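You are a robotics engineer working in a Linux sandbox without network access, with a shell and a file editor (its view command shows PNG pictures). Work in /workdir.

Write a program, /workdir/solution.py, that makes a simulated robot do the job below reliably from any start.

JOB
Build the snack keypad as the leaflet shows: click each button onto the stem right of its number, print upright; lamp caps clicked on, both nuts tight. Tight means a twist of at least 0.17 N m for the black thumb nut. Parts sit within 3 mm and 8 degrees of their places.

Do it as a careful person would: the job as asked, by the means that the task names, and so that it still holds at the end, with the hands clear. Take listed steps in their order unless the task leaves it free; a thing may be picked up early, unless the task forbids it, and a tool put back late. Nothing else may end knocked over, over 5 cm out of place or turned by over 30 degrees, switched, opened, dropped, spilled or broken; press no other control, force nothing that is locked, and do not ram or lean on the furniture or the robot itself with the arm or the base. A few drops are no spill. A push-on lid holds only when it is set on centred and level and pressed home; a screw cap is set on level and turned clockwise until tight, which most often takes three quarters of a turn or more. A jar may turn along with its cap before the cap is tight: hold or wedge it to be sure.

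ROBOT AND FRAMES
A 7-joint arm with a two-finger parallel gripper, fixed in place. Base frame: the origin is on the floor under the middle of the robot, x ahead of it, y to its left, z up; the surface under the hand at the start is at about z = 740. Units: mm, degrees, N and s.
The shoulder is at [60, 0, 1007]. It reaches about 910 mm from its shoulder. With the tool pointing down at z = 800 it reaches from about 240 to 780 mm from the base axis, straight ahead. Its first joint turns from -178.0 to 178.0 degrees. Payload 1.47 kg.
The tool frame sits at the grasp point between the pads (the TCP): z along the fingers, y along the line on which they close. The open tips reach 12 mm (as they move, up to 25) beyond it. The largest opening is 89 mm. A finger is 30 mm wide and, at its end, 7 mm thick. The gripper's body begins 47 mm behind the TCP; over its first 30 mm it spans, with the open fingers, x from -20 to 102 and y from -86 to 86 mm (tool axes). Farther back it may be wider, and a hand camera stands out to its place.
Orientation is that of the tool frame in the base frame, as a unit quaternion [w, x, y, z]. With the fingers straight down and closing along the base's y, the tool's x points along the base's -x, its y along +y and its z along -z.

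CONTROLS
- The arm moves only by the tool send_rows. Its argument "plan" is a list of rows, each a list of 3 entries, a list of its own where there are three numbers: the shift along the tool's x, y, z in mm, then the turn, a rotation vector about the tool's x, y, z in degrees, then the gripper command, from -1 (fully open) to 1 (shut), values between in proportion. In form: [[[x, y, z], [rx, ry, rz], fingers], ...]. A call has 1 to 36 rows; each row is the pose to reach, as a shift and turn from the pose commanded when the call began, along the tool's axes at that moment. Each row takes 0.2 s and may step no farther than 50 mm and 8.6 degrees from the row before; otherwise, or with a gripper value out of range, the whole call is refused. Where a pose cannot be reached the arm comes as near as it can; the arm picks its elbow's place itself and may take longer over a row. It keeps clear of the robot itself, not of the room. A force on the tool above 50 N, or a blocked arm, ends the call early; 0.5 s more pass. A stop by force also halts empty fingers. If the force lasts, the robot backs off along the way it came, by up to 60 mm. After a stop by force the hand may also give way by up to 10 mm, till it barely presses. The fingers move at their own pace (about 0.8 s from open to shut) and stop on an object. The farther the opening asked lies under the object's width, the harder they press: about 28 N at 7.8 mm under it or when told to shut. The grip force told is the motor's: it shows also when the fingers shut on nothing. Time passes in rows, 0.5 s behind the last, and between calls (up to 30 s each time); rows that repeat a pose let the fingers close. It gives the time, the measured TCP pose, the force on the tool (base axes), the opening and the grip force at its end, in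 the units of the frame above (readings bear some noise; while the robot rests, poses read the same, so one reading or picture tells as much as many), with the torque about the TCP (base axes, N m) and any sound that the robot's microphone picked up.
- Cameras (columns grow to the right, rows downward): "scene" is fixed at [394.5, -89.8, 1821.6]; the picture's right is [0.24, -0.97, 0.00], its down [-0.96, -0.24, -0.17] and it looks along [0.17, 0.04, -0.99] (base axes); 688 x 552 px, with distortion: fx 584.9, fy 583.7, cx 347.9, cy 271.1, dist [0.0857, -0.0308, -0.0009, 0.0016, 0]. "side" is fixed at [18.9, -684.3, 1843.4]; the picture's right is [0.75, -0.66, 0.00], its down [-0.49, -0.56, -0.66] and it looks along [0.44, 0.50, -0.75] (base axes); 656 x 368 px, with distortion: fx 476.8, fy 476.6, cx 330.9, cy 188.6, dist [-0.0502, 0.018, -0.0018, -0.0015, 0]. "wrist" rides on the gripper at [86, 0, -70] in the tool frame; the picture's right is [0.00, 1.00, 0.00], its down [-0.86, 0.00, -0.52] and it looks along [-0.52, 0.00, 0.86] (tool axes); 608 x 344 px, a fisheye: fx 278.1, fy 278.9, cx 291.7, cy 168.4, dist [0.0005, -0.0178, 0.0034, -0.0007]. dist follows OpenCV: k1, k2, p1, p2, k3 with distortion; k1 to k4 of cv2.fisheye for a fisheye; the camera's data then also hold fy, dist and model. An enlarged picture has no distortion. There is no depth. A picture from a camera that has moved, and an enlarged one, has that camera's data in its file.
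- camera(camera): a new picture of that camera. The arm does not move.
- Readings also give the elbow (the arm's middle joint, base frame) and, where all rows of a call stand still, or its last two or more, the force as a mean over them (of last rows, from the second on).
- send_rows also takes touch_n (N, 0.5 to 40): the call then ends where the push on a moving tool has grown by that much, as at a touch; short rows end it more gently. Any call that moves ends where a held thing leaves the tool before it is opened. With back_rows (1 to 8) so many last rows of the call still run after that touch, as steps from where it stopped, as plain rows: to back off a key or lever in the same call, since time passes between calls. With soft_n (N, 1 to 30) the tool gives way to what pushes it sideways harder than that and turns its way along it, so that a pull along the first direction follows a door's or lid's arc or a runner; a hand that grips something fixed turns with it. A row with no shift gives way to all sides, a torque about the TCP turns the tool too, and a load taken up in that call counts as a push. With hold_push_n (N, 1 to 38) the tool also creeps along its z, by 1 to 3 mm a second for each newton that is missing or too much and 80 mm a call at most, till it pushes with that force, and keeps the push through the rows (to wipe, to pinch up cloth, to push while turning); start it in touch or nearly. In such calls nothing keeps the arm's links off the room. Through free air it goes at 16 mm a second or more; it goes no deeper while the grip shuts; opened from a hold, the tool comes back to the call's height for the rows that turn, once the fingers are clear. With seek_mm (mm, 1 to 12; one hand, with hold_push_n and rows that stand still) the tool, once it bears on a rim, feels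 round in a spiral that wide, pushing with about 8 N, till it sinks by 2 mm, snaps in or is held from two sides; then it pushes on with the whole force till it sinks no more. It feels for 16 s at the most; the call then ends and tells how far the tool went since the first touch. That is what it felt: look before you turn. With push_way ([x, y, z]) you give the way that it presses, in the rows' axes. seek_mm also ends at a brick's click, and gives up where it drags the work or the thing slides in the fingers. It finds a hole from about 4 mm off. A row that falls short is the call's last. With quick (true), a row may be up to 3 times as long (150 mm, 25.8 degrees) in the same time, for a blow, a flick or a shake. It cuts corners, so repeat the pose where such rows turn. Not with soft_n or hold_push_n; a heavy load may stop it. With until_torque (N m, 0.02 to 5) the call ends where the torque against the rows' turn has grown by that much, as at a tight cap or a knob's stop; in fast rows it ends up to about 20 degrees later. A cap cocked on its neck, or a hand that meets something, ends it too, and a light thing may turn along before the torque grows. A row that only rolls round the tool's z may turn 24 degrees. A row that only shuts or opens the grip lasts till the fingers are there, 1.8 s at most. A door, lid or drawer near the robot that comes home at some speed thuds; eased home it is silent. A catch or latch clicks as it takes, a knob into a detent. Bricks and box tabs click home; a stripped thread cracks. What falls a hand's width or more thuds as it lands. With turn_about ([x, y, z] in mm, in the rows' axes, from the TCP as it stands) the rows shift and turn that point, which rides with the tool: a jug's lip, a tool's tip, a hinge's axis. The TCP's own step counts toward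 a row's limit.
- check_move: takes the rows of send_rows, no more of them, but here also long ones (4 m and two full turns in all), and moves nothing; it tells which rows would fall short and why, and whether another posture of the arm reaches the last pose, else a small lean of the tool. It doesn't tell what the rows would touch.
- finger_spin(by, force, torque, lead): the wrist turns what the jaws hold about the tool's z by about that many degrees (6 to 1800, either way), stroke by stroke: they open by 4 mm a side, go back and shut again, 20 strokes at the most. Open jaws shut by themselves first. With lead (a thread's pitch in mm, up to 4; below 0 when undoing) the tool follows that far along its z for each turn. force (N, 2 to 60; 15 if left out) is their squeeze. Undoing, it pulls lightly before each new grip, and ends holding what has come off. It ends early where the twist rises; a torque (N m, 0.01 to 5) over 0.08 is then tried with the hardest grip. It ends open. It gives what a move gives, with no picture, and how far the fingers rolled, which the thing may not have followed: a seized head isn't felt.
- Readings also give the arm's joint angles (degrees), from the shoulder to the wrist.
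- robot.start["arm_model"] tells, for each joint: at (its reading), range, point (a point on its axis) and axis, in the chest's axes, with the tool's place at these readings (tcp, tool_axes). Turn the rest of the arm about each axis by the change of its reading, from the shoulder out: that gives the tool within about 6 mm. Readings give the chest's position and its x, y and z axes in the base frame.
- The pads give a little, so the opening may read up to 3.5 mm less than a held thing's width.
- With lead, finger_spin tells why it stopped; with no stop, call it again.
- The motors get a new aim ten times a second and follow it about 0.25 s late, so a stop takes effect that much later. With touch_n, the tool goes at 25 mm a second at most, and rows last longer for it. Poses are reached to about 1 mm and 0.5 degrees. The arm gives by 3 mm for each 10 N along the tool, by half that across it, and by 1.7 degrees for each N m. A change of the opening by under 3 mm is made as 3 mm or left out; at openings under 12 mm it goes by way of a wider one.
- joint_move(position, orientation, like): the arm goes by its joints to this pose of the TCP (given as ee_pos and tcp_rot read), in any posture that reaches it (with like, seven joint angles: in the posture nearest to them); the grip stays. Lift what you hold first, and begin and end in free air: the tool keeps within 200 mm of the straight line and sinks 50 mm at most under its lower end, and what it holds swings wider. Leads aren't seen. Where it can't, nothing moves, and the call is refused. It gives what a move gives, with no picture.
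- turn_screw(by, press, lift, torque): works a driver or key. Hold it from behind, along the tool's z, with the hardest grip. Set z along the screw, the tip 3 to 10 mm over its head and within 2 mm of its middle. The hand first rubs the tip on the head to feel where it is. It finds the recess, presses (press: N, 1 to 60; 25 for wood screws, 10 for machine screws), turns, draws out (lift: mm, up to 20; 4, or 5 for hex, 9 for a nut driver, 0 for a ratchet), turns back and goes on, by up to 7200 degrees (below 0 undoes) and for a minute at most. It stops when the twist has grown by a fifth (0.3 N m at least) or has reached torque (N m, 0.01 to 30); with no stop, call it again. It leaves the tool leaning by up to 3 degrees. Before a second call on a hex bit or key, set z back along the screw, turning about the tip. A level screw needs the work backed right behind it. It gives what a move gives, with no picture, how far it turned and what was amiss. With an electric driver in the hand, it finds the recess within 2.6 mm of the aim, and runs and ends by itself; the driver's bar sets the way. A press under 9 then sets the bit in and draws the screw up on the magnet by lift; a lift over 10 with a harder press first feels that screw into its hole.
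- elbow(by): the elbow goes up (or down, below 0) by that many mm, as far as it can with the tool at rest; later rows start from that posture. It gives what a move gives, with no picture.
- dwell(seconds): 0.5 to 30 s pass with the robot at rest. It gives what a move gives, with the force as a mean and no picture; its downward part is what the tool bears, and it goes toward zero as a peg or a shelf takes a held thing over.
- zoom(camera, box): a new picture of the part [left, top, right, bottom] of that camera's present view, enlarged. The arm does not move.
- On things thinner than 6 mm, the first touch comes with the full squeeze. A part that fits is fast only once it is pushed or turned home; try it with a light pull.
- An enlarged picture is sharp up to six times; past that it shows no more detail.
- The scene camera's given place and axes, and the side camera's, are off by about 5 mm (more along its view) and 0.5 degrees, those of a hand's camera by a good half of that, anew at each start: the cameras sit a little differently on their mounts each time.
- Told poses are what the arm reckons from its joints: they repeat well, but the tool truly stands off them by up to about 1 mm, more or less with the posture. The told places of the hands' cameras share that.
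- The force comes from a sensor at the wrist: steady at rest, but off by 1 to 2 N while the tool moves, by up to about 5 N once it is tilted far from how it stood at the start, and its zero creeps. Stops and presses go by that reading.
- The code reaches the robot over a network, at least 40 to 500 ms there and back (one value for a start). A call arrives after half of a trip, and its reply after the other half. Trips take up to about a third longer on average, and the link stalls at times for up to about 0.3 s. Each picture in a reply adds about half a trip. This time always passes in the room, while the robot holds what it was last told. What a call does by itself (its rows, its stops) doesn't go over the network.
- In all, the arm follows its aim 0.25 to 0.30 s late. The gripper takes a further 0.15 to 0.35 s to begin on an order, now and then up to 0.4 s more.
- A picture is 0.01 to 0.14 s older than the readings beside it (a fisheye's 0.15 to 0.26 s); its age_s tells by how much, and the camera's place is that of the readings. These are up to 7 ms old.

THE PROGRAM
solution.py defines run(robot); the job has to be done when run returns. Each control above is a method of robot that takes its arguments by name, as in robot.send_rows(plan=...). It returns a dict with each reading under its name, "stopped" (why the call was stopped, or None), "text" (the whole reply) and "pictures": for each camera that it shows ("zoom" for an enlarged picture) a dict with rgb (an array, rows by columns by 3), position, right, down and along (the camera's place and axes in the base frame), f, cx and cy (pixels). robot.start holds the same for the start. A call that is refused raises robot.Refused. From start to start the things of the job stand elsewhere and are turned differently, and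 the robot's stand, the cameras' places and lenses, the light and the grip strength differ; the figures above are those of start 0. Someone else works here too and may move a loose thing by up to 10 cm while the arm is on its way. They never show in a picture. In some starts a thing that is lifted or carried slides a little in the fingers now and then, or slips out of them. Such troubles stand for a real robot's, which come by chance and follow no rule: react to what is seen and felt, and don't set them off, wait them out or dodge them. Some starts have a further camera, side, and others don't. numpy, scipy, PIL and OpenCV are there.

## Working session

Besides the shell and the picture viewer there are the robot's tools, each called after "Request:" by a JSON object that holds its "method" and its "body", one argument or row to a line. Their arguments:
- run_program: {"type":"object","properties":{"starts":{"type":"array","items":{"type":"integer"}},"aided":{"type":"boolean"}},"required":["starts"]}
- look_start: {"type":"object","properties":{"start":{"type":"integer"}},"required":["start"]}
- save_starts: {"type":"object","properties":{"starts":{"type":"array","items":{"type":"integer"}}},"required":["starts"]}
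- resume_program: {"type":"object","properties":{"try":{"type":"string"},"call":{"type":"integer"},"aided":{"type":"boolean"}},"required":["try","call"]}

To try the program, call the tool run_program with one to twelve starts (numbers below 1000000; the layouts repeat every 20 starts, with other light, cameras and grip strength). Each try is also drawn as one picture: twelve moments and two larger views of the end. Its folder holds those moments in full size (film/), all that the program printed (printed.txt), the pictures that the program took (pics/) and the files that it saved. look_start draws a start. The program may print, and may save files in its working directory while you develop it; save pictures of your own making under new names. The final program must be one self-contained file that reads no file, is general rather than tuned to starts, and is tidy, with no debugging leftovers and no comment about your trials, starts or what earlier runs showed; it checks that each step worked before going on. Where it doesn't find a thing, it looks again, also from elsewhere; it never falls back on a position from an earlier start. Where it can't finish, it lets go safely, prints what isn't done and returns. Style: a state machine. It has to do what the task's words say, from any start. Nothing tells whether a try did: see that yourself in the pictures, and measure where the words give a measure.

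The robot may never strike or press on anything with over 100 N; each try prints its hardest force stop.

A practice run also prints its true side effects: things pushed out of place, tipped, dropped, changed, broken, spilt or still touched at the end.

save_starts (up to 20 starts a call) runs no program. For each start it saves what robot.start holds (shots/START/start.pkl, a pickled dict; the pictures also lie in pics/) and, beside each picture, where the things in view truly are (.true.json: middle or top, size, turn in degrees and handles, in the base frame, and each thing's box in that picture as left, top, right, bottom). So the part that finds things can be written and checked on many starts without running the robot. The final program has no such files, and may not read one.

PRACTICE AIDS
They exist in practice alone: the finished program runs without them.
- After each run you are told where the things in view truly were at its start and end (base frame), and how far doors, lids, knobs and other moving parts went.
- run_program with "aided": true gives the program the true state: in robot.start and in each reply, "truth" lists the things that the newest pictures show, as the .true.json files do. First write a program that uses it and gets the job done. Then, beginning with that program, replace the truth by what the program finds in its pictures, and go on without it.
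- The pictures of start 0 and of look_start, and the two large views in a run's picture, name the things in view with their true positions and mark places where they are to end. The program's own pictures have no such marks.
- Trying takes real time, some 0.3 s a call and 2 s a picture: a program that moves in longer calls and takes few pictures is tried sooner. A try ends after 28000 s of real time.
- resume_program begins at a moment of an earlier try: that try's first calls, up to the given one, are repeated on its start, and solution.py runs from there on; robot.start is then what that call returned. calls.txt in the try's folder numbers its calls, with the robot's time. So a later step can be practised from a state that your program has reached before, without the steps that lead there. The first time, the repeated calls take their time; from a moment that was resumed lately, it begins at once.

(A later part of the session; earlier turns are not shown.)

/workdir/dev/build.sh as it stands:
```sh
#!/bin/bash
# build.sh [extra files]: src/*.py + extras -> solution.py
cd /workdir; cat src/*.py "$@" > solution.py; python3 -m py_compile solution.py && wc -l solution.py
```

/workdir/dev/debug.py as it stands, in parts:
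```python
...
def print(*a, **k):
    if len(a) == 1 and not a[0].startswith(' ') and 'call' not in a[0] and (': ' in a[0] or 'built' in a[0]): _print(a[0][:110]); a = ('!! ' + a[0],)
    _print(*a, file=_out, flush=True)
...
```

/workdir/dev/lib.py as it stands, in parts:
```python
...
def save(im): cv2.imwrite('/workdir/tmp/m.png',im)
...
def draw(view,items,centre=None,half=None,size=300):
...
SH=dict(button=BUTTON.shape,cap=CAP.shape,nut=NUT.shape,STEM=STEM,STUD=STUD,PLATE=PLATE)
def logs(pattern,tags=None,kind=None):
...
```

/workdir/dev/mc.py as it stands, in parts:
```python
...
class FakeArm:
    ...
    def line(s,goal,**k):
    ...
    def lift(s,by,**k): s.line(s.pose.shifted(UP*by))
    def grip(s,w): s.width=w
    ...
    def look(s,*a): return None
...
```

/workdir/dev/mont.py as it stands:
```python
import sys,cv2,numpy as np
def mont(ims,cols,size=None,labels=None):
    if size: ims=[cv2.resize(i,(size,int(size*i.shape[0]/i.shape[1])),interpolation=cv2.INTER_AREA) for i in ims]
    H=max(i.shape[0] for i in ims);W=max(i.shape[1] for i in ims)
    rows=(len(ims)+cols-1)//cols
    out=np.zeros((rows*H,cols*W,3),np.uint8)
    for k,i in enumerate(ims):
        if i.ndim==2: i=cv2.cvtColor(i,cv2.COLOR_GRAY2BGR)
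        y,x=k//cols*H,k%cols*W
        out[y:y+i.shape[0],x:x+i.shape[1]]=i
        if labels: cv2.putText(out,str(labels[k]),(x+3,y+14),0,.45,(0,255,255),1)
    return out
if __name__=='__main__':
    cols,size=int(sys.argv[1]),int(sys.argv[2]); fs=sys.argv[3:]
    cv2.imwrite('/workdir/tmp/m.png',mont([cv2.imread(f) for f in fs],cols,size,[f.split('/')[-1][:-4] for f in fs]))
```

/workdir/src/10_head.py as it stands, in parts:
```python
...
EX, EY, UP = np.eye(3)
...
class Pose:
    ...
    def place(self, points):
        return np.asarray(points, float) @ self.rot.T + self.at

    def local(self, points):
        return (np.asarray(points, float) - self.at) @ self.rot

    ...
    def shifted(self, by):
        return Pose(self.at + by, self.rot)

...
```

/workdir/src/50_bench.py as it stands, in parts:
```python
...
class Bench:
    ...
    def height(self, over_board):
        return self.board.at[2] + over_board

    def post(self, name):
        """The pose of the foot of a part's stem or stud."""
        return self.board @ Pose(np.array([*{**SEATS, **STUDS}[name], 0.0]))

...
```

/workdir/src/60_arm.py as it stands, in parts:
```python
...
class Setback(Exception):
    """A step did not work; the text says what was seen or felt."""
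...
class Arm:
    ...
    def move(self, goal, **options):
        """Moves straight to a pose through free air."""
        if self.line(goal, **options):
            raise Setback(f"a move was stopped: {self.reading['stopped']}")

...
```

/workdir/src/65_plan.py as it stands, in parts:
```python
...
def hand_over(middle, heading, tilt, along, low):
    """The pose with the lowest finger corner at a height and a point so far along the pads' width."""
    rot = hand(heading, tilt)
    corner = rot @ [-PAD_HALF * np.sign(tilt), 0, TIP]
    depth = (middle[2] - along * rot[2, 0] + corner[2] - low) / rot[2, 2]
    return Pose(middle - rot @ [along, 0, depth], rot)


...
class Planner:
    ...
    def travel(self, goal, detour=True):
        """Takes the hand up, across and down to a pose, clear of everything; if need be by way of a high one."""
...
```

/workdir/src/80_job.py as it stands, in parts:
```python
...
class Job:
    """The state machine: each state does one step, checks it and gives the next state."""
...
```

View /workdir/runs/037_start501/film.png

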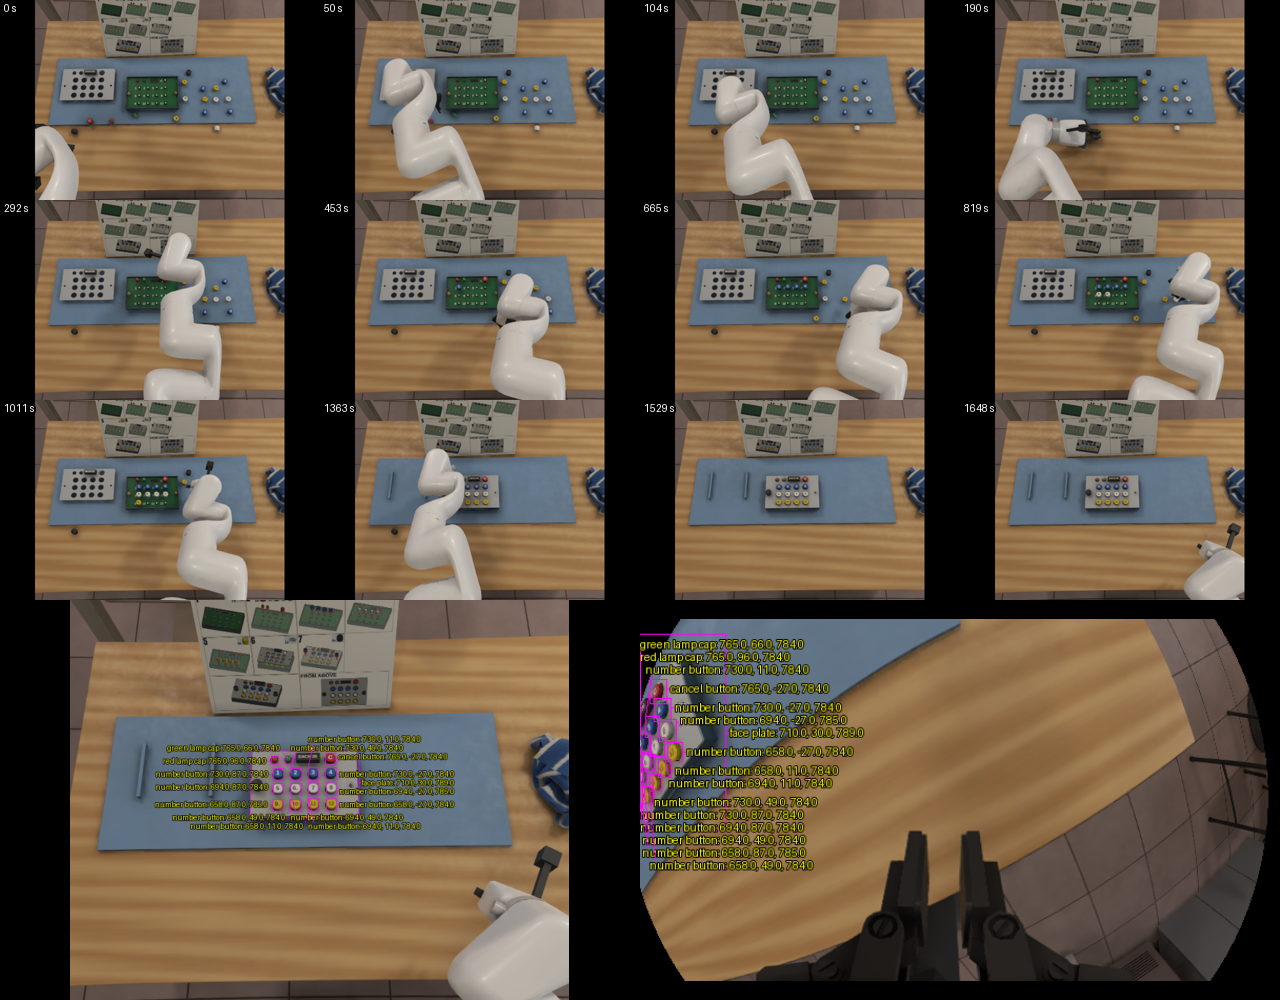

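```bash
cd /workdir; cat runs/037_start501/dbg.txt | cut -c1-220 | head -40; ls runs/037_start501/pics | head; head -3 runs/037_start501/calls.txt; sed -n 768,780p runs/037_start501/calls.txt
```

```text
search [['right nut']] call 1 t=1470
   parts [] plate [709.5  30.3 782.6] lean0.0 yaw-0 ax50 clutter [[718.0, -509.0, 810.0, 43.0, 101.0, 5.0, 1.0]] {'scene': array([-0.07,  0.01]), 'wrist': array([-0.02,  0.  ])}
search [['right nut']] call 8 t=1473
   parts [] plate [709.5  30.3 782.6] lean0.0 yaw-0 ax50 clutter [[718.0, -509.0, 810.0, 43.0, 101.0, 5.0, 1.0]] {'scene': array([-0.07,  0.01]), 'wrist': array([-0.02,  0.  ])}
search [['right nut']] call 15 t=1482
     16 joint_move {} [591.4, 443.8, 998.0] F [6.9, -8.8, 5.4] T [0.78, 0.71, 0.32] w 4.0 the held thing left the tool; the commanded pose is now the measured one thud 
     17 joint_move {} [739.2, 135.3, 913.1] F [0.4, 0.6, -0.3] T [-0.08, 0.07, 0.01] w 6.1  thud 
   parts [] plate [709.5  30.3 782.6] lean0.0 yaw-0 ax50 clutter [[718.0, -509.0, 810.0, 43.0, 101.0, 5.0, 1.0]] {'scene': array([-0.07,  0.01]), 'wrist': array([-0.02,  0.  ])}
search [['right nut']] call 49 t=1524
   parts [] plate [709.5  30.3 782.6] lean0.0 yaw-0 ax50 clutter [[718.0, -509.0, 810.0, 43.0, 101.0, 5.0, 1.0]] {'scene': array([-0.07,  0.01]), 'wrist': array([-0.02,  0.  ])}
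search [['right nut']] call 56 t=1529
   parts [] plate [709.5  30.3 782.6] lean0.0 yaw-0 ax50 clutter [[718.0, -509.0, 810.0, 43.0, 101.0, 5.0, 1.0]] {'scene': array([-0.07,  0.01]), 'wrist': array([-0.02,  0.  ])}
search [['right nut']] call 63 t=1538
   parts [] plate [709.5  30.3 782.6] lean0.0 yaw-0 ax50 clutter [[718.0, -509.0, 810.0, 43.0, 101.0, 5.0, 1.0]] {'scene': array([-0.07,  0.01]), 'wrist': array([-0.02,  0.  ])}
search [['right nut']] call 99 t=1582
   parts [] plate [709.5  30.3 782.6] lean0.0 yaw-0 ax50 clutter [[718.0, -509.0, 810.0, 43.0, 101.0, 5.0, 1.0]] {'scene': array([-0.07,  0.01]), 'wrist': array([-0.02,  0.  ])}
search [['right nut']] call 106 t=1586
   parts [] plate [709.5  30.3 782.6] lean0.0 yaw-0 ax50 clutter [[718.0, -509.0, 810.0, 43.0, 101.0, 5.0, 1.0]] {'scene': array([-0.07,  0.01]), 'wrist': array([-0.02,  0.  ])}
search [['right nut']] call 113 t=1594
   parts [] plate [709.5  30.3 782.6] lean0.0 yaw-0 ax50 clutter [[718.0, -509.0, 810.0, 43.0, 101.0, 5.0, 1.0]] {'scene': array([-0.07,  0.01]), 'wrist': array([-0.02,  0.  ])}
!! right nut: too many tries to search
give_up [['right nut']] call 149 t=1642
Not done: right nut
841_wrist.json
841_wrist.png
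844_scene.json
844_scene.png
845_zoom.json
845_zoom.png
846_zoom.json
846_zoom.png
847_zoom.json
847_zoom.png
1 3.6 s joint_move
2 4.8 s dwell
3 5.0 s zoom
768 1450.7 s zoom
769 1453.9 s send_rows
770 1455.6 s send_rows
771 1458.6 s send_rows
772 1461.1 s joint_move
773 1463.3 s send_rows
774 1465.6 s send_rows
775 1468.6 s joint_move
776 1469.8 s dwell
777 1470.0 s camera
778 1471.9 s joint_move
779 1473.1 s dwell
780 1473.3 s camera
```

```bash
cd /workdir; cat > dev/e51.py <<'E'

DROPS=[(2,0,30,35),(-34,38,25,0),(2,-38,35,50),(37,10,30,20)]
def drop(self):
    x,y,h,t=DROPS.pop(0); a=self.arm; b=self.bench
    a.load=np.array([[0,0,20,14.]])
    goal=hand_over(b.board.place((x,y,22+h)),10,t,0,b.height(22+h)-6)
    self.planner.travel(goal.shifted(UP*30)); a.line(goal); a.grip(45); self.held=None; a.load=np.zeros((0,4)); a.lift(50)
    print('=== DROPPED',x,y,h,t); self.visits.clear(); self.planner.troubles.clear()
    a.look(b.board.at,110)
    return self.search
_fb=Job.find_board
def find_board(self):
    _fb(self); self.arm.opening=0
    return drop(self)
Job.find_board=find_board
_al=Job.align
def align(self):
    return drop(self) if DROPS else _al(self)
Job.align=align
E
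bash dev/build.sh dev/debug.py dev/e50.py dev/e51.py
```

```text
1995 solution.py
```

Request:
{"method": "resume_program", "body": {
  "try": "036_start501",
  "call": 776
}}

```text
start 501: the program ran to its end; ended at 2124 s after 323 calls; force stops 0; side effects: none; picture: runs/038_start501/film.png
truly, at the start (base frame, mm): face plate middle [755.0, 315.0, 772.0], turned -90.0 degrees; number button middle [729.0, -194.0, 757.0], turned -115.0 degrees; number button middle [763.0, -294.0, 757.0], turned 83.0 degrees; number button middle [620.0, -195.0, 757.0], turned -93.0 degrees; number button middle [622.0, -304.0, 757.0], turned -105.0 degrees; number button middle [551.0, -241.0, 751.0], turned 85.0 degrees; number button middle [681.0, -113.0, 757.0], turned 156.0 degrees; number button middle [676.0, -246.0, 757.0], turned -99.0 degrees; number button middle [678.0, -300.0, 757.0], turned -108.0 degrees; number button middle [593.0, -71.0, 757.0], turned 69.0 degrees; number button middle [730.0, -251.0, 757.0], turned -93.0 degrees; number button middle [678.0, -199.0, 757.0], turned -75.0 degrees; number button middle [761.0, -113.0, 757.0], turned 175.0 degrees; cancel button middle [587.0, 293.0, 757.0], turned -125.0 degrees; red lamp cap middle [587.0, 205.0, 755.0], turned 32.0 degrees; green lamp cap middle [611.0, 105.0, 755.0], turned -145.0 degrees
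truly, at the end (base frame, mm): face plate middle [710.0, 30.0, 789.0], turned -90.0 degrees; number button middle [730.0, 87.0, 784.0], turned -92.0 degrees; number button middle [730.0, 49.0, 784.0], turned -89.0 degrees; number button middle [730.0, 11.0, 784.0], turned -89.0 degrees; number button middle [730.0, -27.0, 784.0], turned -90.0 degrees; number button middle [694.0, 87.0, 784.0], turned -93.0 degrees; number button middle [694.0, 49.0, 784.0], turned -90.0 degrees; number button middle [694.0, 11.0, 784.0], turned -90.0 degrees; number button middle [694.0, -27.0, 785.0], turned -92.0 degrees; number button middle [658.0, 87.0, 785.0], turned -94.0 degrees; number button middle [658.0, 49.0, 784.0], turned -91.0 degrees; number button middle [658.0, 11.0, 784.0], turned -91.0 degrees; number button middle [658.0, -27.0, 784.0], turned -90.0 degrees; cancel button middle [765.0, -27.0, 784.0], turned -91.0 degrees; red lamp cap middle [765.0, 96.0, 784.0], turned 88.0 degrees; green lamp cap middle [765.0, 66.0, 784.0], turned 43.0 degrees
right nut: a part is no longer where it was
right nut: there is no way to take it
right nut: there is no way to take it
The keypad is built.
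END [] calls 323 cpu 38 t 2123.9
```

```bash
cd /workdir; cat runs/038_start501/dbg.txt | cut -c1-170 | grep -v "parts \[" | head -150
```

```text
=== DROPPED 2 0 30 35
search [['right nut']] call 7 t=1479
examine [['right nut']] call 14 t=1484
   locate black nut None [714.   30.2 791.2] lean0.0 yaw-0 ax-83 [0.63 0.65]
plan [['right nut']] call 21 t=1498
   move black restage [714.   25.6 816. ] lean146.0 yaw90 ax90 -> [ 699.6 -153.   781.5] lean146.0 yaw32 ax32 cpu 1.4
pick [['right nut']] call 21 t=1498
   seen [ 0.06 -0.21  0.  ] m 0.70
   held [-10.3   0.   23.3] lean146.0 yaw90 ax-0 w 23.9 q [ -20.   49.   19.   70.   21.   69. -106.]
set_down [['right nut']] call 29 t=1514
     35 send_rows {'touch_n': 1.5} [700.3, -153.6, 780.3] F [0.1, -0.3, 0.3] T [0.01, 0.01, 0.03] w 23.6 stopped in row 5: the force on the tool changed by as much as was
examine [['right nut']] call 37 t=1528
   locate black nut None [ 703.8 -150.7  756.7] lean0.0 yaw-0 ax-42 [0.87 0.83]
plan [['right nut']] call 44 t=1537
   move black fits [ 703.8 -150.7  777.4] lean180.0 yaw-12 ax138 -> [701.4 -70.6 811.9] lean180.0 yaw-6 ax-130 cpu 0.3
pick [['right nut']] call 44 t=1537
   seen [-0.33  0.12 -0.  ] m 0.72
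   held [-0.   0.  20.7] lean179.9 yaw-12 ax-6 w 23.9 q [-13.  46.  -0.  73.   0.  60.  -2.]
=== DROPPED -34 38 25 0
search [['right nut']] call 59 t=1562
examine [['right nut']] call 66 t=1567
   locate black nut None [675.4  69.2 793.1] lean12.8 yaw-4 ax94 [0.54 0.61 0.56]
plan [['right nut']] call 76 t=1585
   move black restage [675.4  68.5 819.3] lean156.0 yaw90 ax90 -> [517.5  48.8 774.5] lean144.0 yaw6 ax6 cpu 0.8
pick [['right nut']] call 76 t=1585
   seen [-0.36 -0.64  0.  ] m 0.33
!! right nut: a part is no longer where it was
recover [['right nut']] call 81 t=1594
examine [['right nut']] call 83 t=1599
   locate black nut None [675.5  68.7 791.2] lean0.0 yaw-0 ax55 [0.58 0.65 0.68]
plan [['right nut']] call 93 t=1613
   move black restage [670.9  68.7 816. ] lean146.0 yaw0 ax0 -> [519.   49.  773.5] lean146.0 yaw6 ax6 cpu 1.4
pick [['right nut']] call 93 t=1613
   seen [-0.36  0.19  0.  ] m 0.57
   held [-10.3  -0.   22.8] lean145.9 yaw-0 ax1 w 23.6 q [ 19.  22. -13. 124.  -8.   1.  16.]
set_down [['right nut']] call 102 t=1631
     108 send_rows {'touch_n': 1.5} [520.2, 48.3, 771.7] F [-0.1, -0.1, 0.6] T [0.0, 0.01, 0.05] w 23.6 stopped in row 5: the force on the tool changed by as much as was 
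examine [['right nut']] call 110 t=1645
   locate black nut None [523.9  49.3 748.7] lean0.0 yaw0 ax-160 [0.88 0.86]
plan [['right nut']] call 117 t=1652
   move black fits [523.9  49.3 769.4] lean180.0 yaw6 ax20 -> [701.4 -70.6 811.9] lean180.0 yaw-6 ax-130 cpu 0.3
pick [['right nut']] call 117 t=1652
   seen [-0.32  0.03 -0.  ] m 0.76
   held [-0.   0.  21.3] lean179.7 yaw6 ax-23 w 23.6 q [  6.  13.   0. 129.   0.  38.  -0.]
=== DROPPED 2 -38 35 50
search [['right nut']] call 133 t=1677
examine [['right nut']] call 140 t=1681
   locate black nut None [715.6  -6.6 791.2] lean0.0 yaw0 ax-133 [0.66 0.6 ]
plan [['right nut']] call 147 t=1695
   move black restage [715.6 -15.9 815.2] lean136.0 yaw90 ax90 -> [ 701.5 -159.6  780.7] lean136.0 yaw77 ax77 cpu 0.9
pick [['right nut']] call 147 t=1695
   seen [0.49 0.33 0.  ] m 0.75
   held [-10.    0.   23.7] lean136.2 yaw90 ax-0 w 23.6 q [ -27.   56.   22.   62.   25.   77. -111.]
set_down [['right nut']] call 157 t=1718
     163 send_rows {'touch_n': 1.5} [702.4, -161.1, 779.8] F [0.1, -0.1, 0.4] T [-0.01, 0.02, 0.03] w 23.6 stopped in row 5: the force on the tool changed by as much as w
examine [['right nut']] call 165 t=1732
   locate black nut None [ 703.8 -151.4  756.7] lean0.0 yaw-0 ax49 [0.86 0.87]
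plan [['right nut']] call 173 t=1743
   move black fits [ 703.8 -151.4  777.4] lean180.0 yaw-12 ax-131 -> [701.4 -70.6 811.9] lean180.0 yaw-6 ax-130 cpu 0.3
pick [['right nut']] call 173 t=1743
   seen [-0.53  0.31 -0.  ] m 0.74
   held [-0.3  0.  20.5] lean179.9 yaw-12 ax-6 w 23.9 q [-12.  46.  -2.  73.   1.  60.  -2.]
=== DROPPED 37 10 30 20
search [['right nut']] call 188 t=1768
examine [['right nut']] call 195 t=1772
   locate black nut None [743.9  30.2 792.2] lean34.4 yaw-0 ax-180 [0.54 0.57]
plan [['right nut']] call 202 t=1787
!! right nut: there is no way to take it
recover [['right nut']] call 202 t=1787
search [['right nut']] call 204 t=1793
examine [['right nut']] call 211 t=1798
   locate black nut None [744.2  30.2 791.5] lean34.4 yaw-1 ax-180 [0.53 0.58]
plan [['right nut']] call 218 t=1812
!! right nut: there is no way to take it
recover [['right nut']] call 218 t=1812
refind_board [['right nut']] call 220 t=1818
   fit refind_board mat [-0.42 -0.09  0.  ] [-0.    0.    0.03] score 0.77 None
search [['right nut']] call 230 t=1830
examine [['right nut']] call 266 t=1872
   locate black nut None [744.   30.5 797.8] lean76.0 yaw1 ax-179 [0.54 0.54 0.73]
plan [['right nut']] call 276 t=1889
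   move black restage [736.5  30.3 819.9] lean136.0 yaw1 ax1 -> [ 726.7 -136.7  778.7] lean168.0 yaw77 ax-103 cpu 0.7
pick [['right nut']] call 276 t=1889
   seen [ 1.29  0.17 -0.  ] m 0.46
   held [-10.    0.   20.8] lean148.0 yaw0 ax-179 w 23.6 q [  5.  32.  -2. 115.   4. -10.  -2.]
set_down [['right nut']] call 285 t=1907
     292 send_rows {'touch_n': 1.5} [727.5, -137.6, 776.3] F [-0.2, -0.3, 0.3] T [0.0, -0.02, 0.01] w 23.6 stopped in row 6: the force on the tool changed by as much as w
examine [['right nut']] call 294 t=1924
   locate black nut None [ 724.4 -149.   756.7] lean0.0 yaw-0 ax105 [0.87 0.82]
plan [['right nut']] call 301 t=1933
   move black fits [ 724.4 -149.   777.4] lean180.0 yaw-12 ax-75 -> [701.4 -70.6 811.9] lean180.0 yaw-6 ax-130 cpu 0.3
pick [['right nut']] call 301 t=1933
   seen [-0.35  0.1  -0.  ] m 0.70
   held [ 0.3 -0.  20.6] lean179.5 yaw-12 ax-141 w 23.6 q [-12.  52.  -2.  63.   2.  65.  -2.]
align [['right nut']] call 309 t=1949
   hold OK [ 0.42  0.02 -0.  ] tip 0.2 m 0.70 dyaw -0.0
   post [ 0.43 -0.12 -0.  ] m 0.77
   release [701.2 -70.9 811.8] lean179.5 yaw-6 ax135 offset [-0.43  0.52  0.38]
screw [['right nut']] call 312 t=1952
     313 send_rows {'touch_n': 4} [701.0, -70.8, 833.9] F [-0.4, -0.4, -0.1] T [0.02, -0.06, 0.02] w 23.6   
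     314 send_rows {'touch_n': 4} [701.7, -71.6, 830.8] F [-0.3, -0.4, -0.2] T [0.03, -0.04, 0.01] w 23.6   
     315 send_rows {'touch_n': 4} [701.9, -71.2, 826.2] F [-0.2, -0.3, -0.5] T [0.03, -0.02, 0.01] w 23.6   
     316 send_rows {'touch_n': 2} [701.2, -71.1, 819.0] F [-0.4, -0.1, 0.0] T [0.02, -0.03, 0.0] w 23.2 stopped in row 6: the force on the tool changed by as much as was 
     317 finger_spin {'by': 800, 'force': 20, 'torque': 0.21, 'lead': 1.0} [702.7, -71.9, 817.1] F [0.1, -0.7, -0.3] T [0.08, 0.01, 0.01] w 35.5   800.0
     318 finger_spin {'by': 800, 'force': 20, 'torque': 0.21, 'lead': 1.0} [702.3, -71.5, 814.6] F [-0.4, -0.4, -0.2] T [0.03, -0.06, 0.0] w 35.5   800.0
     319 finger_spin {'by': 800, 'force': 20, 'torque': 0.21, 'lead': 1.0} [702.0, -71.4, 813.2] F [-0.4, -0.6, -0.2] T [0.07, -0.07, 0.0] w 35.5 the twist at the wrist r
     320 finger_spin {'by': 10, 'force': 20, 'torque': 0.27, 'lead': 1.0} [702.1, -71.4, 813.2] F [-0.2, -0.7, -0.2] T [0.08, -0.03, 0.02] w 35.9   10.0
     321 send_rows {} [701.9, -71.3, 857.9] F [0.1, -0.7, -0.3] T [0.07, 0.01, 0.0] w 35.9   
verify [['right nut']] call 321 t=2122
   fit verify nut [-0.11  0.01 -0.  ] [-0.13 -0.14  0.  ] score 0.62 agree 0.83
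step_done [['right nut']] call 322 t=2122
finish [[]] call 322 t=2122
!! The keypad is built.
```

```bash
cd /workdir/dev; cat > t52.py <<'E'
from lib import *
import sys
ims=[]
for e in logs(sys.argv[1],('locate',)):
    for v in (e['views']+[e['views'][0]])[:3]: ims.append(draw(v,[(SH[e['kind']],e['pose'])],size=210))
while len(ims)%9: ims.append(0*ims[0])
save(np.vstack([np.hstack(ims[k:k+9]) for k in range(0,len(ims),9)]))
E
python3 t52.py 038_start501
```

```text
(no output)
```

View /workdir/tmp/m.png

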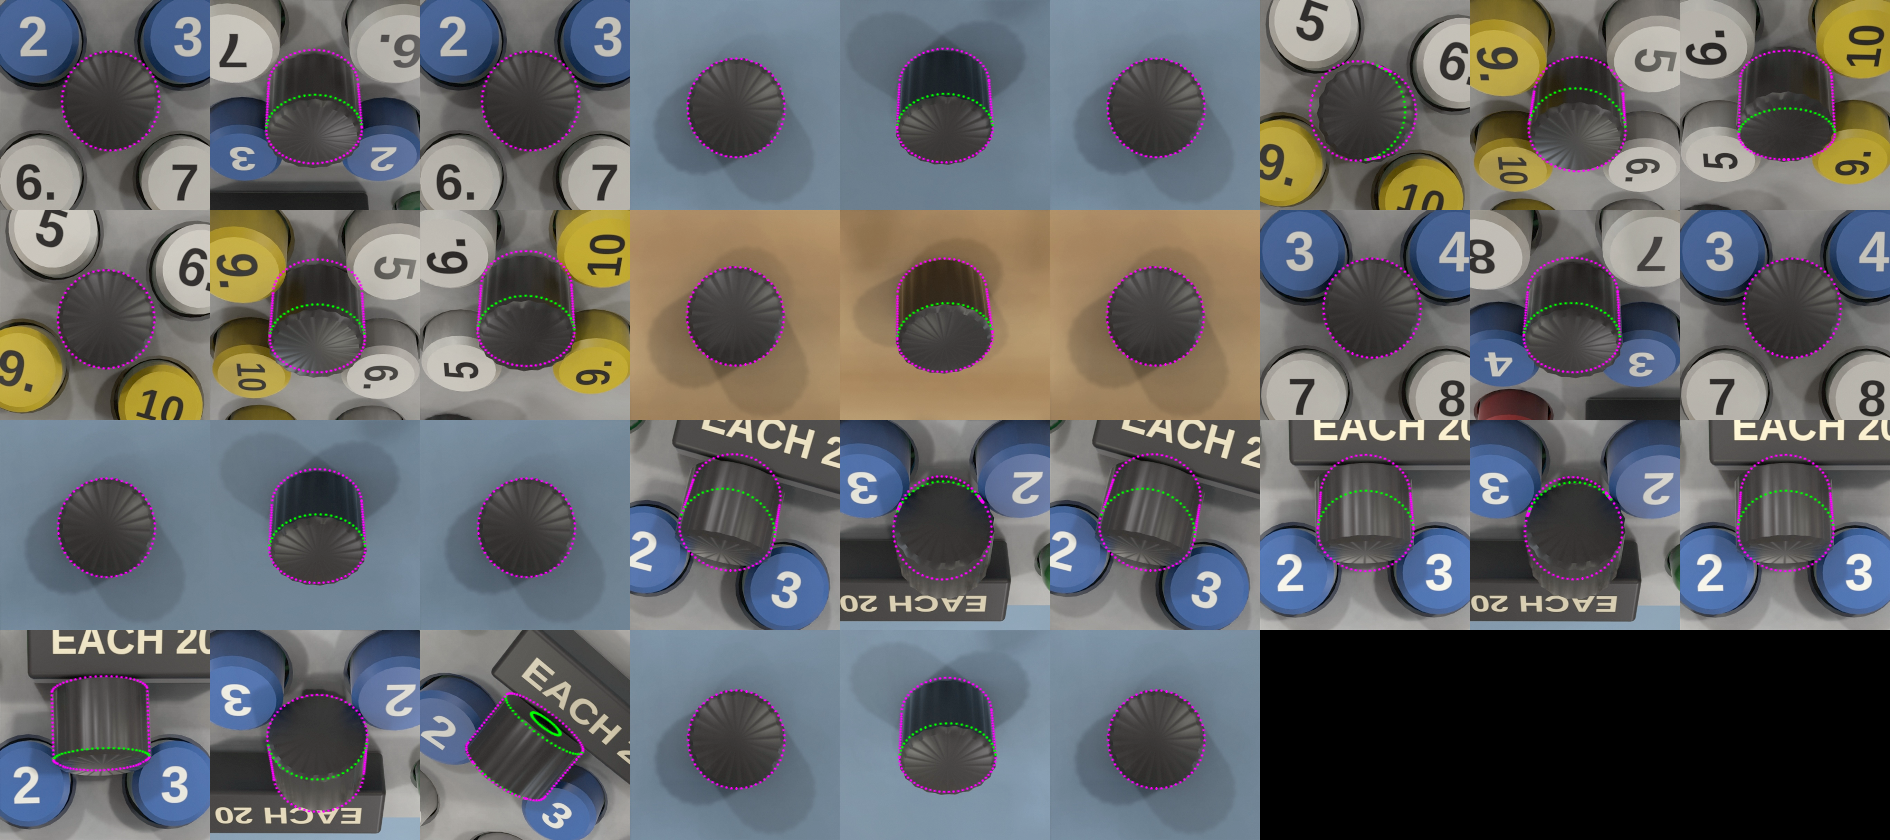

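```bash
cd /workdir; sed -i 's/^DROPS=.*/DROPS=[(2,0,22,64,60),(-34,-38,45,64,-70),(-16,19,40,62,90),(2,38,60,64,-50),(-34,0,25,64,80)]/; s/x,y,h,t=DROPS/x,y,h,t,hd=DROPS/; s/22+h)),10,t,0/22+h)),hd,t,0/; s/a.grip(45)/a.grip(80)/' dev/e51.py; bash dev/build.sh dev/debug.py dev/e50.py dev/e51.py
```

```text
1995 solution.py
```

Request:
{"method": "resume_program", "body": {
  "try": "036_start501",
  "call": 776
}}

```text
start 501: the program ran to its end; ended at 2296 s after 412 calls; force stops 0; side effects: none; picture: runs/039_start501/film.png
truly, at the start (base frame, mm): face plate middle [755.0, 315.0, 772.0], turned -90.0 degrees; number button middle [729.0, -194.0, 757.0], turned -115.0 degrees; number button middle [763.0, -294.0, 757.0], turned 83.0 degrees; number button middle [620.0, -195.0, 757.0], turned -93.0 degrees; number button middle [622.0, -304.0, 757.0], turned -105.0 degrees; number button middle [551.0, -241.0, 751.0], turned 85.0 degrees; number button middle [681.0, -113.0, 757.0], turned 156.0 degrees; number button middle [676.0, -246.0, 757.0], turned -99.0 degrees; number button middle [678.0, -300.0, 757.0], turned -108.0 degrees; number button middle [593.0, -71.0, 757.0], turned 69.0 degrees; number button middle [730.0, -251.0, 757.0], turned -93.0 degrees; number button middle [678.0, -199.0, 757.0], turned -75.0 degrees; number button middle [761.0, -113.0, 757.0], turned 175.0 degrees; cancel button middle [587.0, 293.0, 757.0], turned -125.0 degrees; red lamp cap middle [587.0, 205.0, 755.0], turned 32.0 degrees; green lamp cap middle [611.0, 105.0, 755.0], turned -145.0 degrees
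truly, at the end (base frame, mm): face plate middle [709.0, 30.0, 789.0], turned -90.0 degrees; number button middle [730.0, 87.0, 784.0], turned -92.0 degrees; number button middle [730.0, 49.0, 784.0], turned -89.0 degrees; number button middle [729.0, 11.0, 784.0], turned -90.0 degrees; number button middle [729.0, -27.0, 784.0], turned -90.0 degrees; number button middle [694.0, 87.0, 784.0], turned -93.0 degrees; number button middle [694.0, 49.0, 784.0], turned -90.0 degrees; number button middle [693.0, 11.0, 784.0], turned -90.0 degrees; number button middle [693.0, -27.0, 785.0], turned -93.0 degrees; number button middle [657.0, 87.0, 785.0], turned -95.0 degrees; number button middle [658.0, 49.0, 784.0], turned -92.0 degrees; number button middle [657.0, 11.0, 784.0], turned -91.0 degrees; number button middle [657.0, -27.0, 784.0], turned -91.0 degrees; cancel button middle [764.0, -28.0, 784.0], turned -92.0 degrees; red lamp cap middle [765.0, 95.0, 784.0], turned 88.0 degrees; green lamp cap middle [765.0, 65.0, 784.0], turned 43.0 degrees
right nut: a part is no longer where it was
The keypad is built.
END [] calls 412 cpu 41 t 2295.4
```

```bash
cd /workdir; cat runs/039_start501/dbg.txt | cut -c1-150 | grep -E "===|locate|move|!!|seen|held" | head -90; cd dev; python3 - <<'E'
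from lib import *
ims=[]
for e in logs('039_start501',('locate',)):
    if e['pose'].lean<1 and e['pose'].at[2]<775: continue
    for v in (e['views']+[e['views'][0]])[:3]: ims.append(draw(v,[(SH[e['kind']],e['pose'])],size=200))
while len(ims)%9: ims.append(0*ims[0])
save(np.vstack([np.hstack(ims[k:k+9]) for k in range(0,len(ims),9)]))
E
```

```text
=== DROPPED 2 0 22 64
   locate black nut None [713.7  30.6 791.2] lean0.0 yaw0 ax-157 [0.63 0.67]
   move black restage [713.7  26.  816. ] lean146.0 yaw90 ax90 -> [ 699.6 -153.   781.5] lean146.0 yaw32 ax32 cpu 1.4
   seen [ 0.52 -0.23  0.  ] m 0.69
   held [-9.5  0.  22.9] lean145.7 yaw90 ax-0 w 23.9 q [ -20.   49.   19.   70.   21.   69. -106.]
   locate black nut None [ 703.3 -150.8  756.7] lean0.0 yaw0 ax-124 [0.87 0.84]
   move black fits [ 703.3 -150.8  777.4] lean180.0 yaw-12 ax56 -> [701.4 -70.6 811.9] lean180.0 yaw-6 ax-130 cpu 0.3
   seen [-0.65  0.42  0.  ] m 0.72
   held [-0.4 -0.  21. ] lean179.9 yaw-12 ax84 w 23.6 q [-12.  46.  -2.  73.   1.  60.  -2.]
=== DROPPED -34 -38 45 64
   locate black nut None [674.8  32.9 794.4] lean90.0 yaw-57 ax-147 [0.67 0.71 0.71]
   move black restage [680.9  23.7 821.4] lean180.0 yaw-57 ax0 -> [534.6  30.2 778.9] lean180.0 yaw4 ax0 cpu 0.9
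   seen [-0.65  1.23  0.  ] m 0.73
   held [-11.6   0.   25.6] lean89.7 yaw-1 ax90 w 18.1 q [ 4. 35. -2. 85.  1. 60. 59.]
   locate black nut None [525.2  29.8 751.9] lean90.0 yaw4 ax-86 [0.86 0.84 0.83]
   move black restage [526.3  14.1 769.6] lean166.0 yaw-86 ax94 -> [526.7  16.5 770.9] lean118.0 yaw104 ax104 cpu 0.9
   seen [-0.14  0.39 -0.  ] m 0.80
   held [-11.    0.   19.8] lean103.9 yaw-90 ax0 w 23.9 q [ -9.  14.   6. 127.  18.  42.  69.]
     122 joint_move REFUSED it found no way there; nothing moved [527.  17. 845.] [ -36.   36.   18.  103.   39.   84. -141.] [ -9.   11.    5.8 125.6
   locate black nut None [524.6  26.5 748.7] lean0.0 yaw-0 ax83 [0.89 0.85]
   move black fits [524.6  26.5 769.4] lean180.0 yaw6 ax-97 -> [701.4 -70.6 811.9] lean180.0 yaw-6 ax-130 cpu 0.3
   seen [-0.38  0.07 -0.  ] m 0.76
   held [-0.3  0.  20.6] lean179.7 yaw6 ax-23 w 23.6 q [  2.  12.   1. 129.  -0.  38.  -3.]
=== DROPPED -16 19 40 62
   locate black nut None [705.8  37.3 797.7] lean34.1 yaw7 ax-42 [0.69 0.65]
   move black restage [714.   30.  822.8] lean180.0 yaw-42 ax0 -> [ 699.4 -153.1  783.7] lean146.0 yaw32 ax32 cpu 0.6
   seen [ 1.04 -0.39 -0.  ] m 0.70
   held [-10.5   0.   23.9] lean145.8 yaw-49 ax-0 w 23.9 q [ 4. 42. -2. 72.  1. 65. 44.]
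   locate black nut None [ 701.3 -153.5  756.7] lean0.0 yaw0 ax156 [0.87 0.87]
   move black fits [ 701.3 -153.5  777.4] lean180.0 yaw-12 ax-24 -> [701.4 -70.6 811.9] lean180.0 yaw-6 ax-130 cpu 0.3
   seen [-0.64  0.57 -0.  ] m 0.74
   held [ 0.2 -0.  20.8] lean179.8 yaw-12 ax-51 w 23.6 q [-13.  46.  -1.  74.   1.  60.  -2.]
=== DROPPED 2 38 60 64
   locate black nut None [674.1  69.  789.8] lean174.5 yaw-1 ax119 [0.44 0.41]
   move black restage [674.1  71.7 820.3] lean166.0 yaw90 ax90 -> [522.5  59.4 779.5] lean180.0 yaw96 ax0 cpu 1.4
   seen [ 0.18 -2.47  0.  ] m 0.26
!! right nut: a part is no longer where it was
   locate black nut None [671.3  68.9 795.1] lean153.1 yaw-2 ax161 [0.51 0.48]
   move black restage [666.5  70.5 820.9] lean180.0 yaw161 ax0 -> [529.2  29.8 768.6] lean118.0 yaw106 ax106 cpu 0.6
   seen [ 0.6  -0.42  0.  ] m 0.53
   held [-5.7 -0.  25.2] lean26.6 yaw163 ax-0 w 23.9 q [   4.   33.    3.   88.   -2.   59. -155.]
   locate black nut None [521.9  47.9 751.9] lean90.0 yaw16 ax106 [0.9  0.93 0.79]
   move black restage [517.5  63.  769.6] lean166.0 yaw106 ax-74 -> [527.3  36.6 770.9] lean118.0 yaw106 ax106 cpu 0.9
   seen [ 0.06 -0.65  0.  ] m 0.79
   held [-10.9  -0.   20.2] lean104.1 yaw86 ax-0 w 23.6 q [ 15.  12.  -3. 130. -22.  39. -77.]
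   locate black nut None [523.4  47.5 748.7] lean0.0 yaw-0 ax135 [0.88 0.83]
   move black fits [523.4  47.5 769.4] lean180.0 yaw6 ax-45 -> [701.4 -70.6 811.9] lean180.0 yaw-6 ax-130 cpu 0.3
   seen [-0.38  0.02 -0.  ] m 0.76
   held [ 0.4 -0.  20.4] lean179.8 yaw6 ax138 w 23.6 q [  5.  13.   1. 129.  -0.  39.  -0.]
=== DROPPED -34 0 25 64
   locate black nut None [671.   31.6 794.4] lean90.0 yaw33 ax123 [0.64 0.73 0.69]
   move black restage [680.1  37.7 821.4] lean180.0 yaw33 ax0 -> [534.6  30.2 778.9] lean180.0 yaw4 ax0 cpu 0.9
   seen [-0.99 -0.34  0.  ] m 0.74
   held [-11.   0.  26.] lean89.7 yaw0 ax-90 w 18.1 q [  3.  35.   0.  86.   0.  60. -30.]
   locate black nut None [524.7  29.5 751.9] lean90.0 yaw3 ax93 [0.88 0.92 0.82]
   move black restage [523.8  45.2 769.6] lean166.0 yaw93 ax-87 -> [526.7  16.5 770.9] lean118.0 yaw104 ax104 cpu 0.9
   seen [-0.2  -0.72  0.  ] m 0.77
   held [-11.1   0.   19.6] lean104.0 yaw94 ax0 w 23.6 q [ 14.  14.  -3. 127. -20.  42. -68.]
   locate black nut None [524.2  27.9 748.7] lean0.0 yaw-0 ax124 [0.89 0.85]
   move black fits [524.2  27.9 769.4] lean180.0 yaw6 ax-56 -> [701.4 -70.6 811.9] lean180.0 yaw-6 ax-130 cpu 0.3
   seen [-0.61 -0.12  0.  ] m 0.78
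   held [ 0.1 -0.  20.7] lean179.7 yaw6 ax3 w 23.9 q [  2.  12.   1. 129.  -0.  38.  -2.]
!! The keypad is built.
```

View /workdir/tmp/m.png

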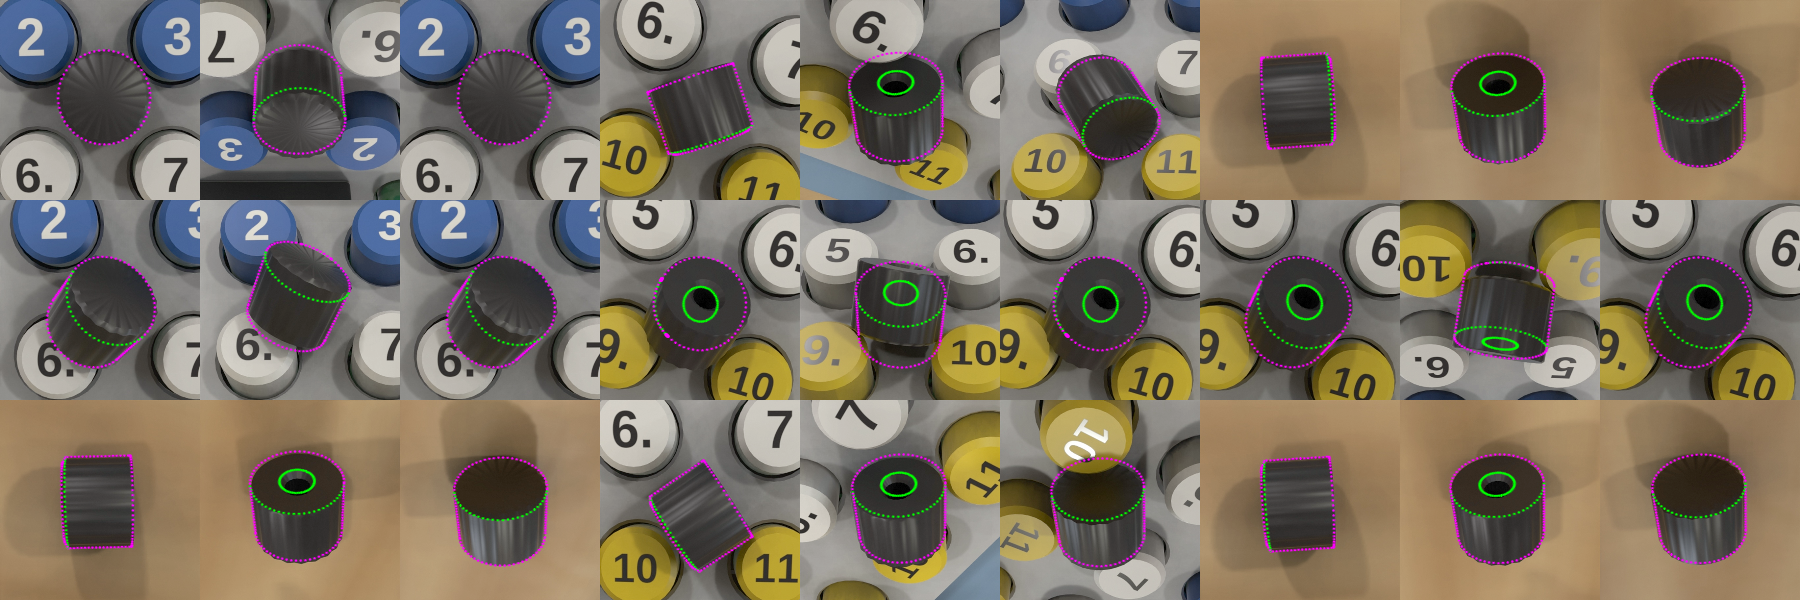

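```bash
cd /workdir; cp -r src keep/src_037; cat > dev/e52.py <<'E'

TODROP=['green cap','2','7','11']
_al=Job.align
def align(self):
    if self.name not in TODROP: return _al(self)
    TODROP.remove(self.name); a=self.arm; b=self.bench
    rng=np.random.default_rng(int(abs(b.board.at[0]*1000))+len(TODROP))
    seat=b.seat(self.name); off=b.board.place(np.r_[rng.uniform(-45,45),rng.uniform(-70,70),0])-b.post(self.name).at
    goal=self.move.release.shifted(off+UP*rng.uniform(35,55))
    try: self.planner.travel(goal)
    except Setback: return _al(self)
    a.grip(60); a.grip(0)
    print('=== DROPPED',self.name,b.board.local(goal.at))
    raise Setback('dropped on purpose')
Job.align=align
E
bash dev/build.sh dev/debug.py dev/e52.py
```

```text
1982 solution.py
```

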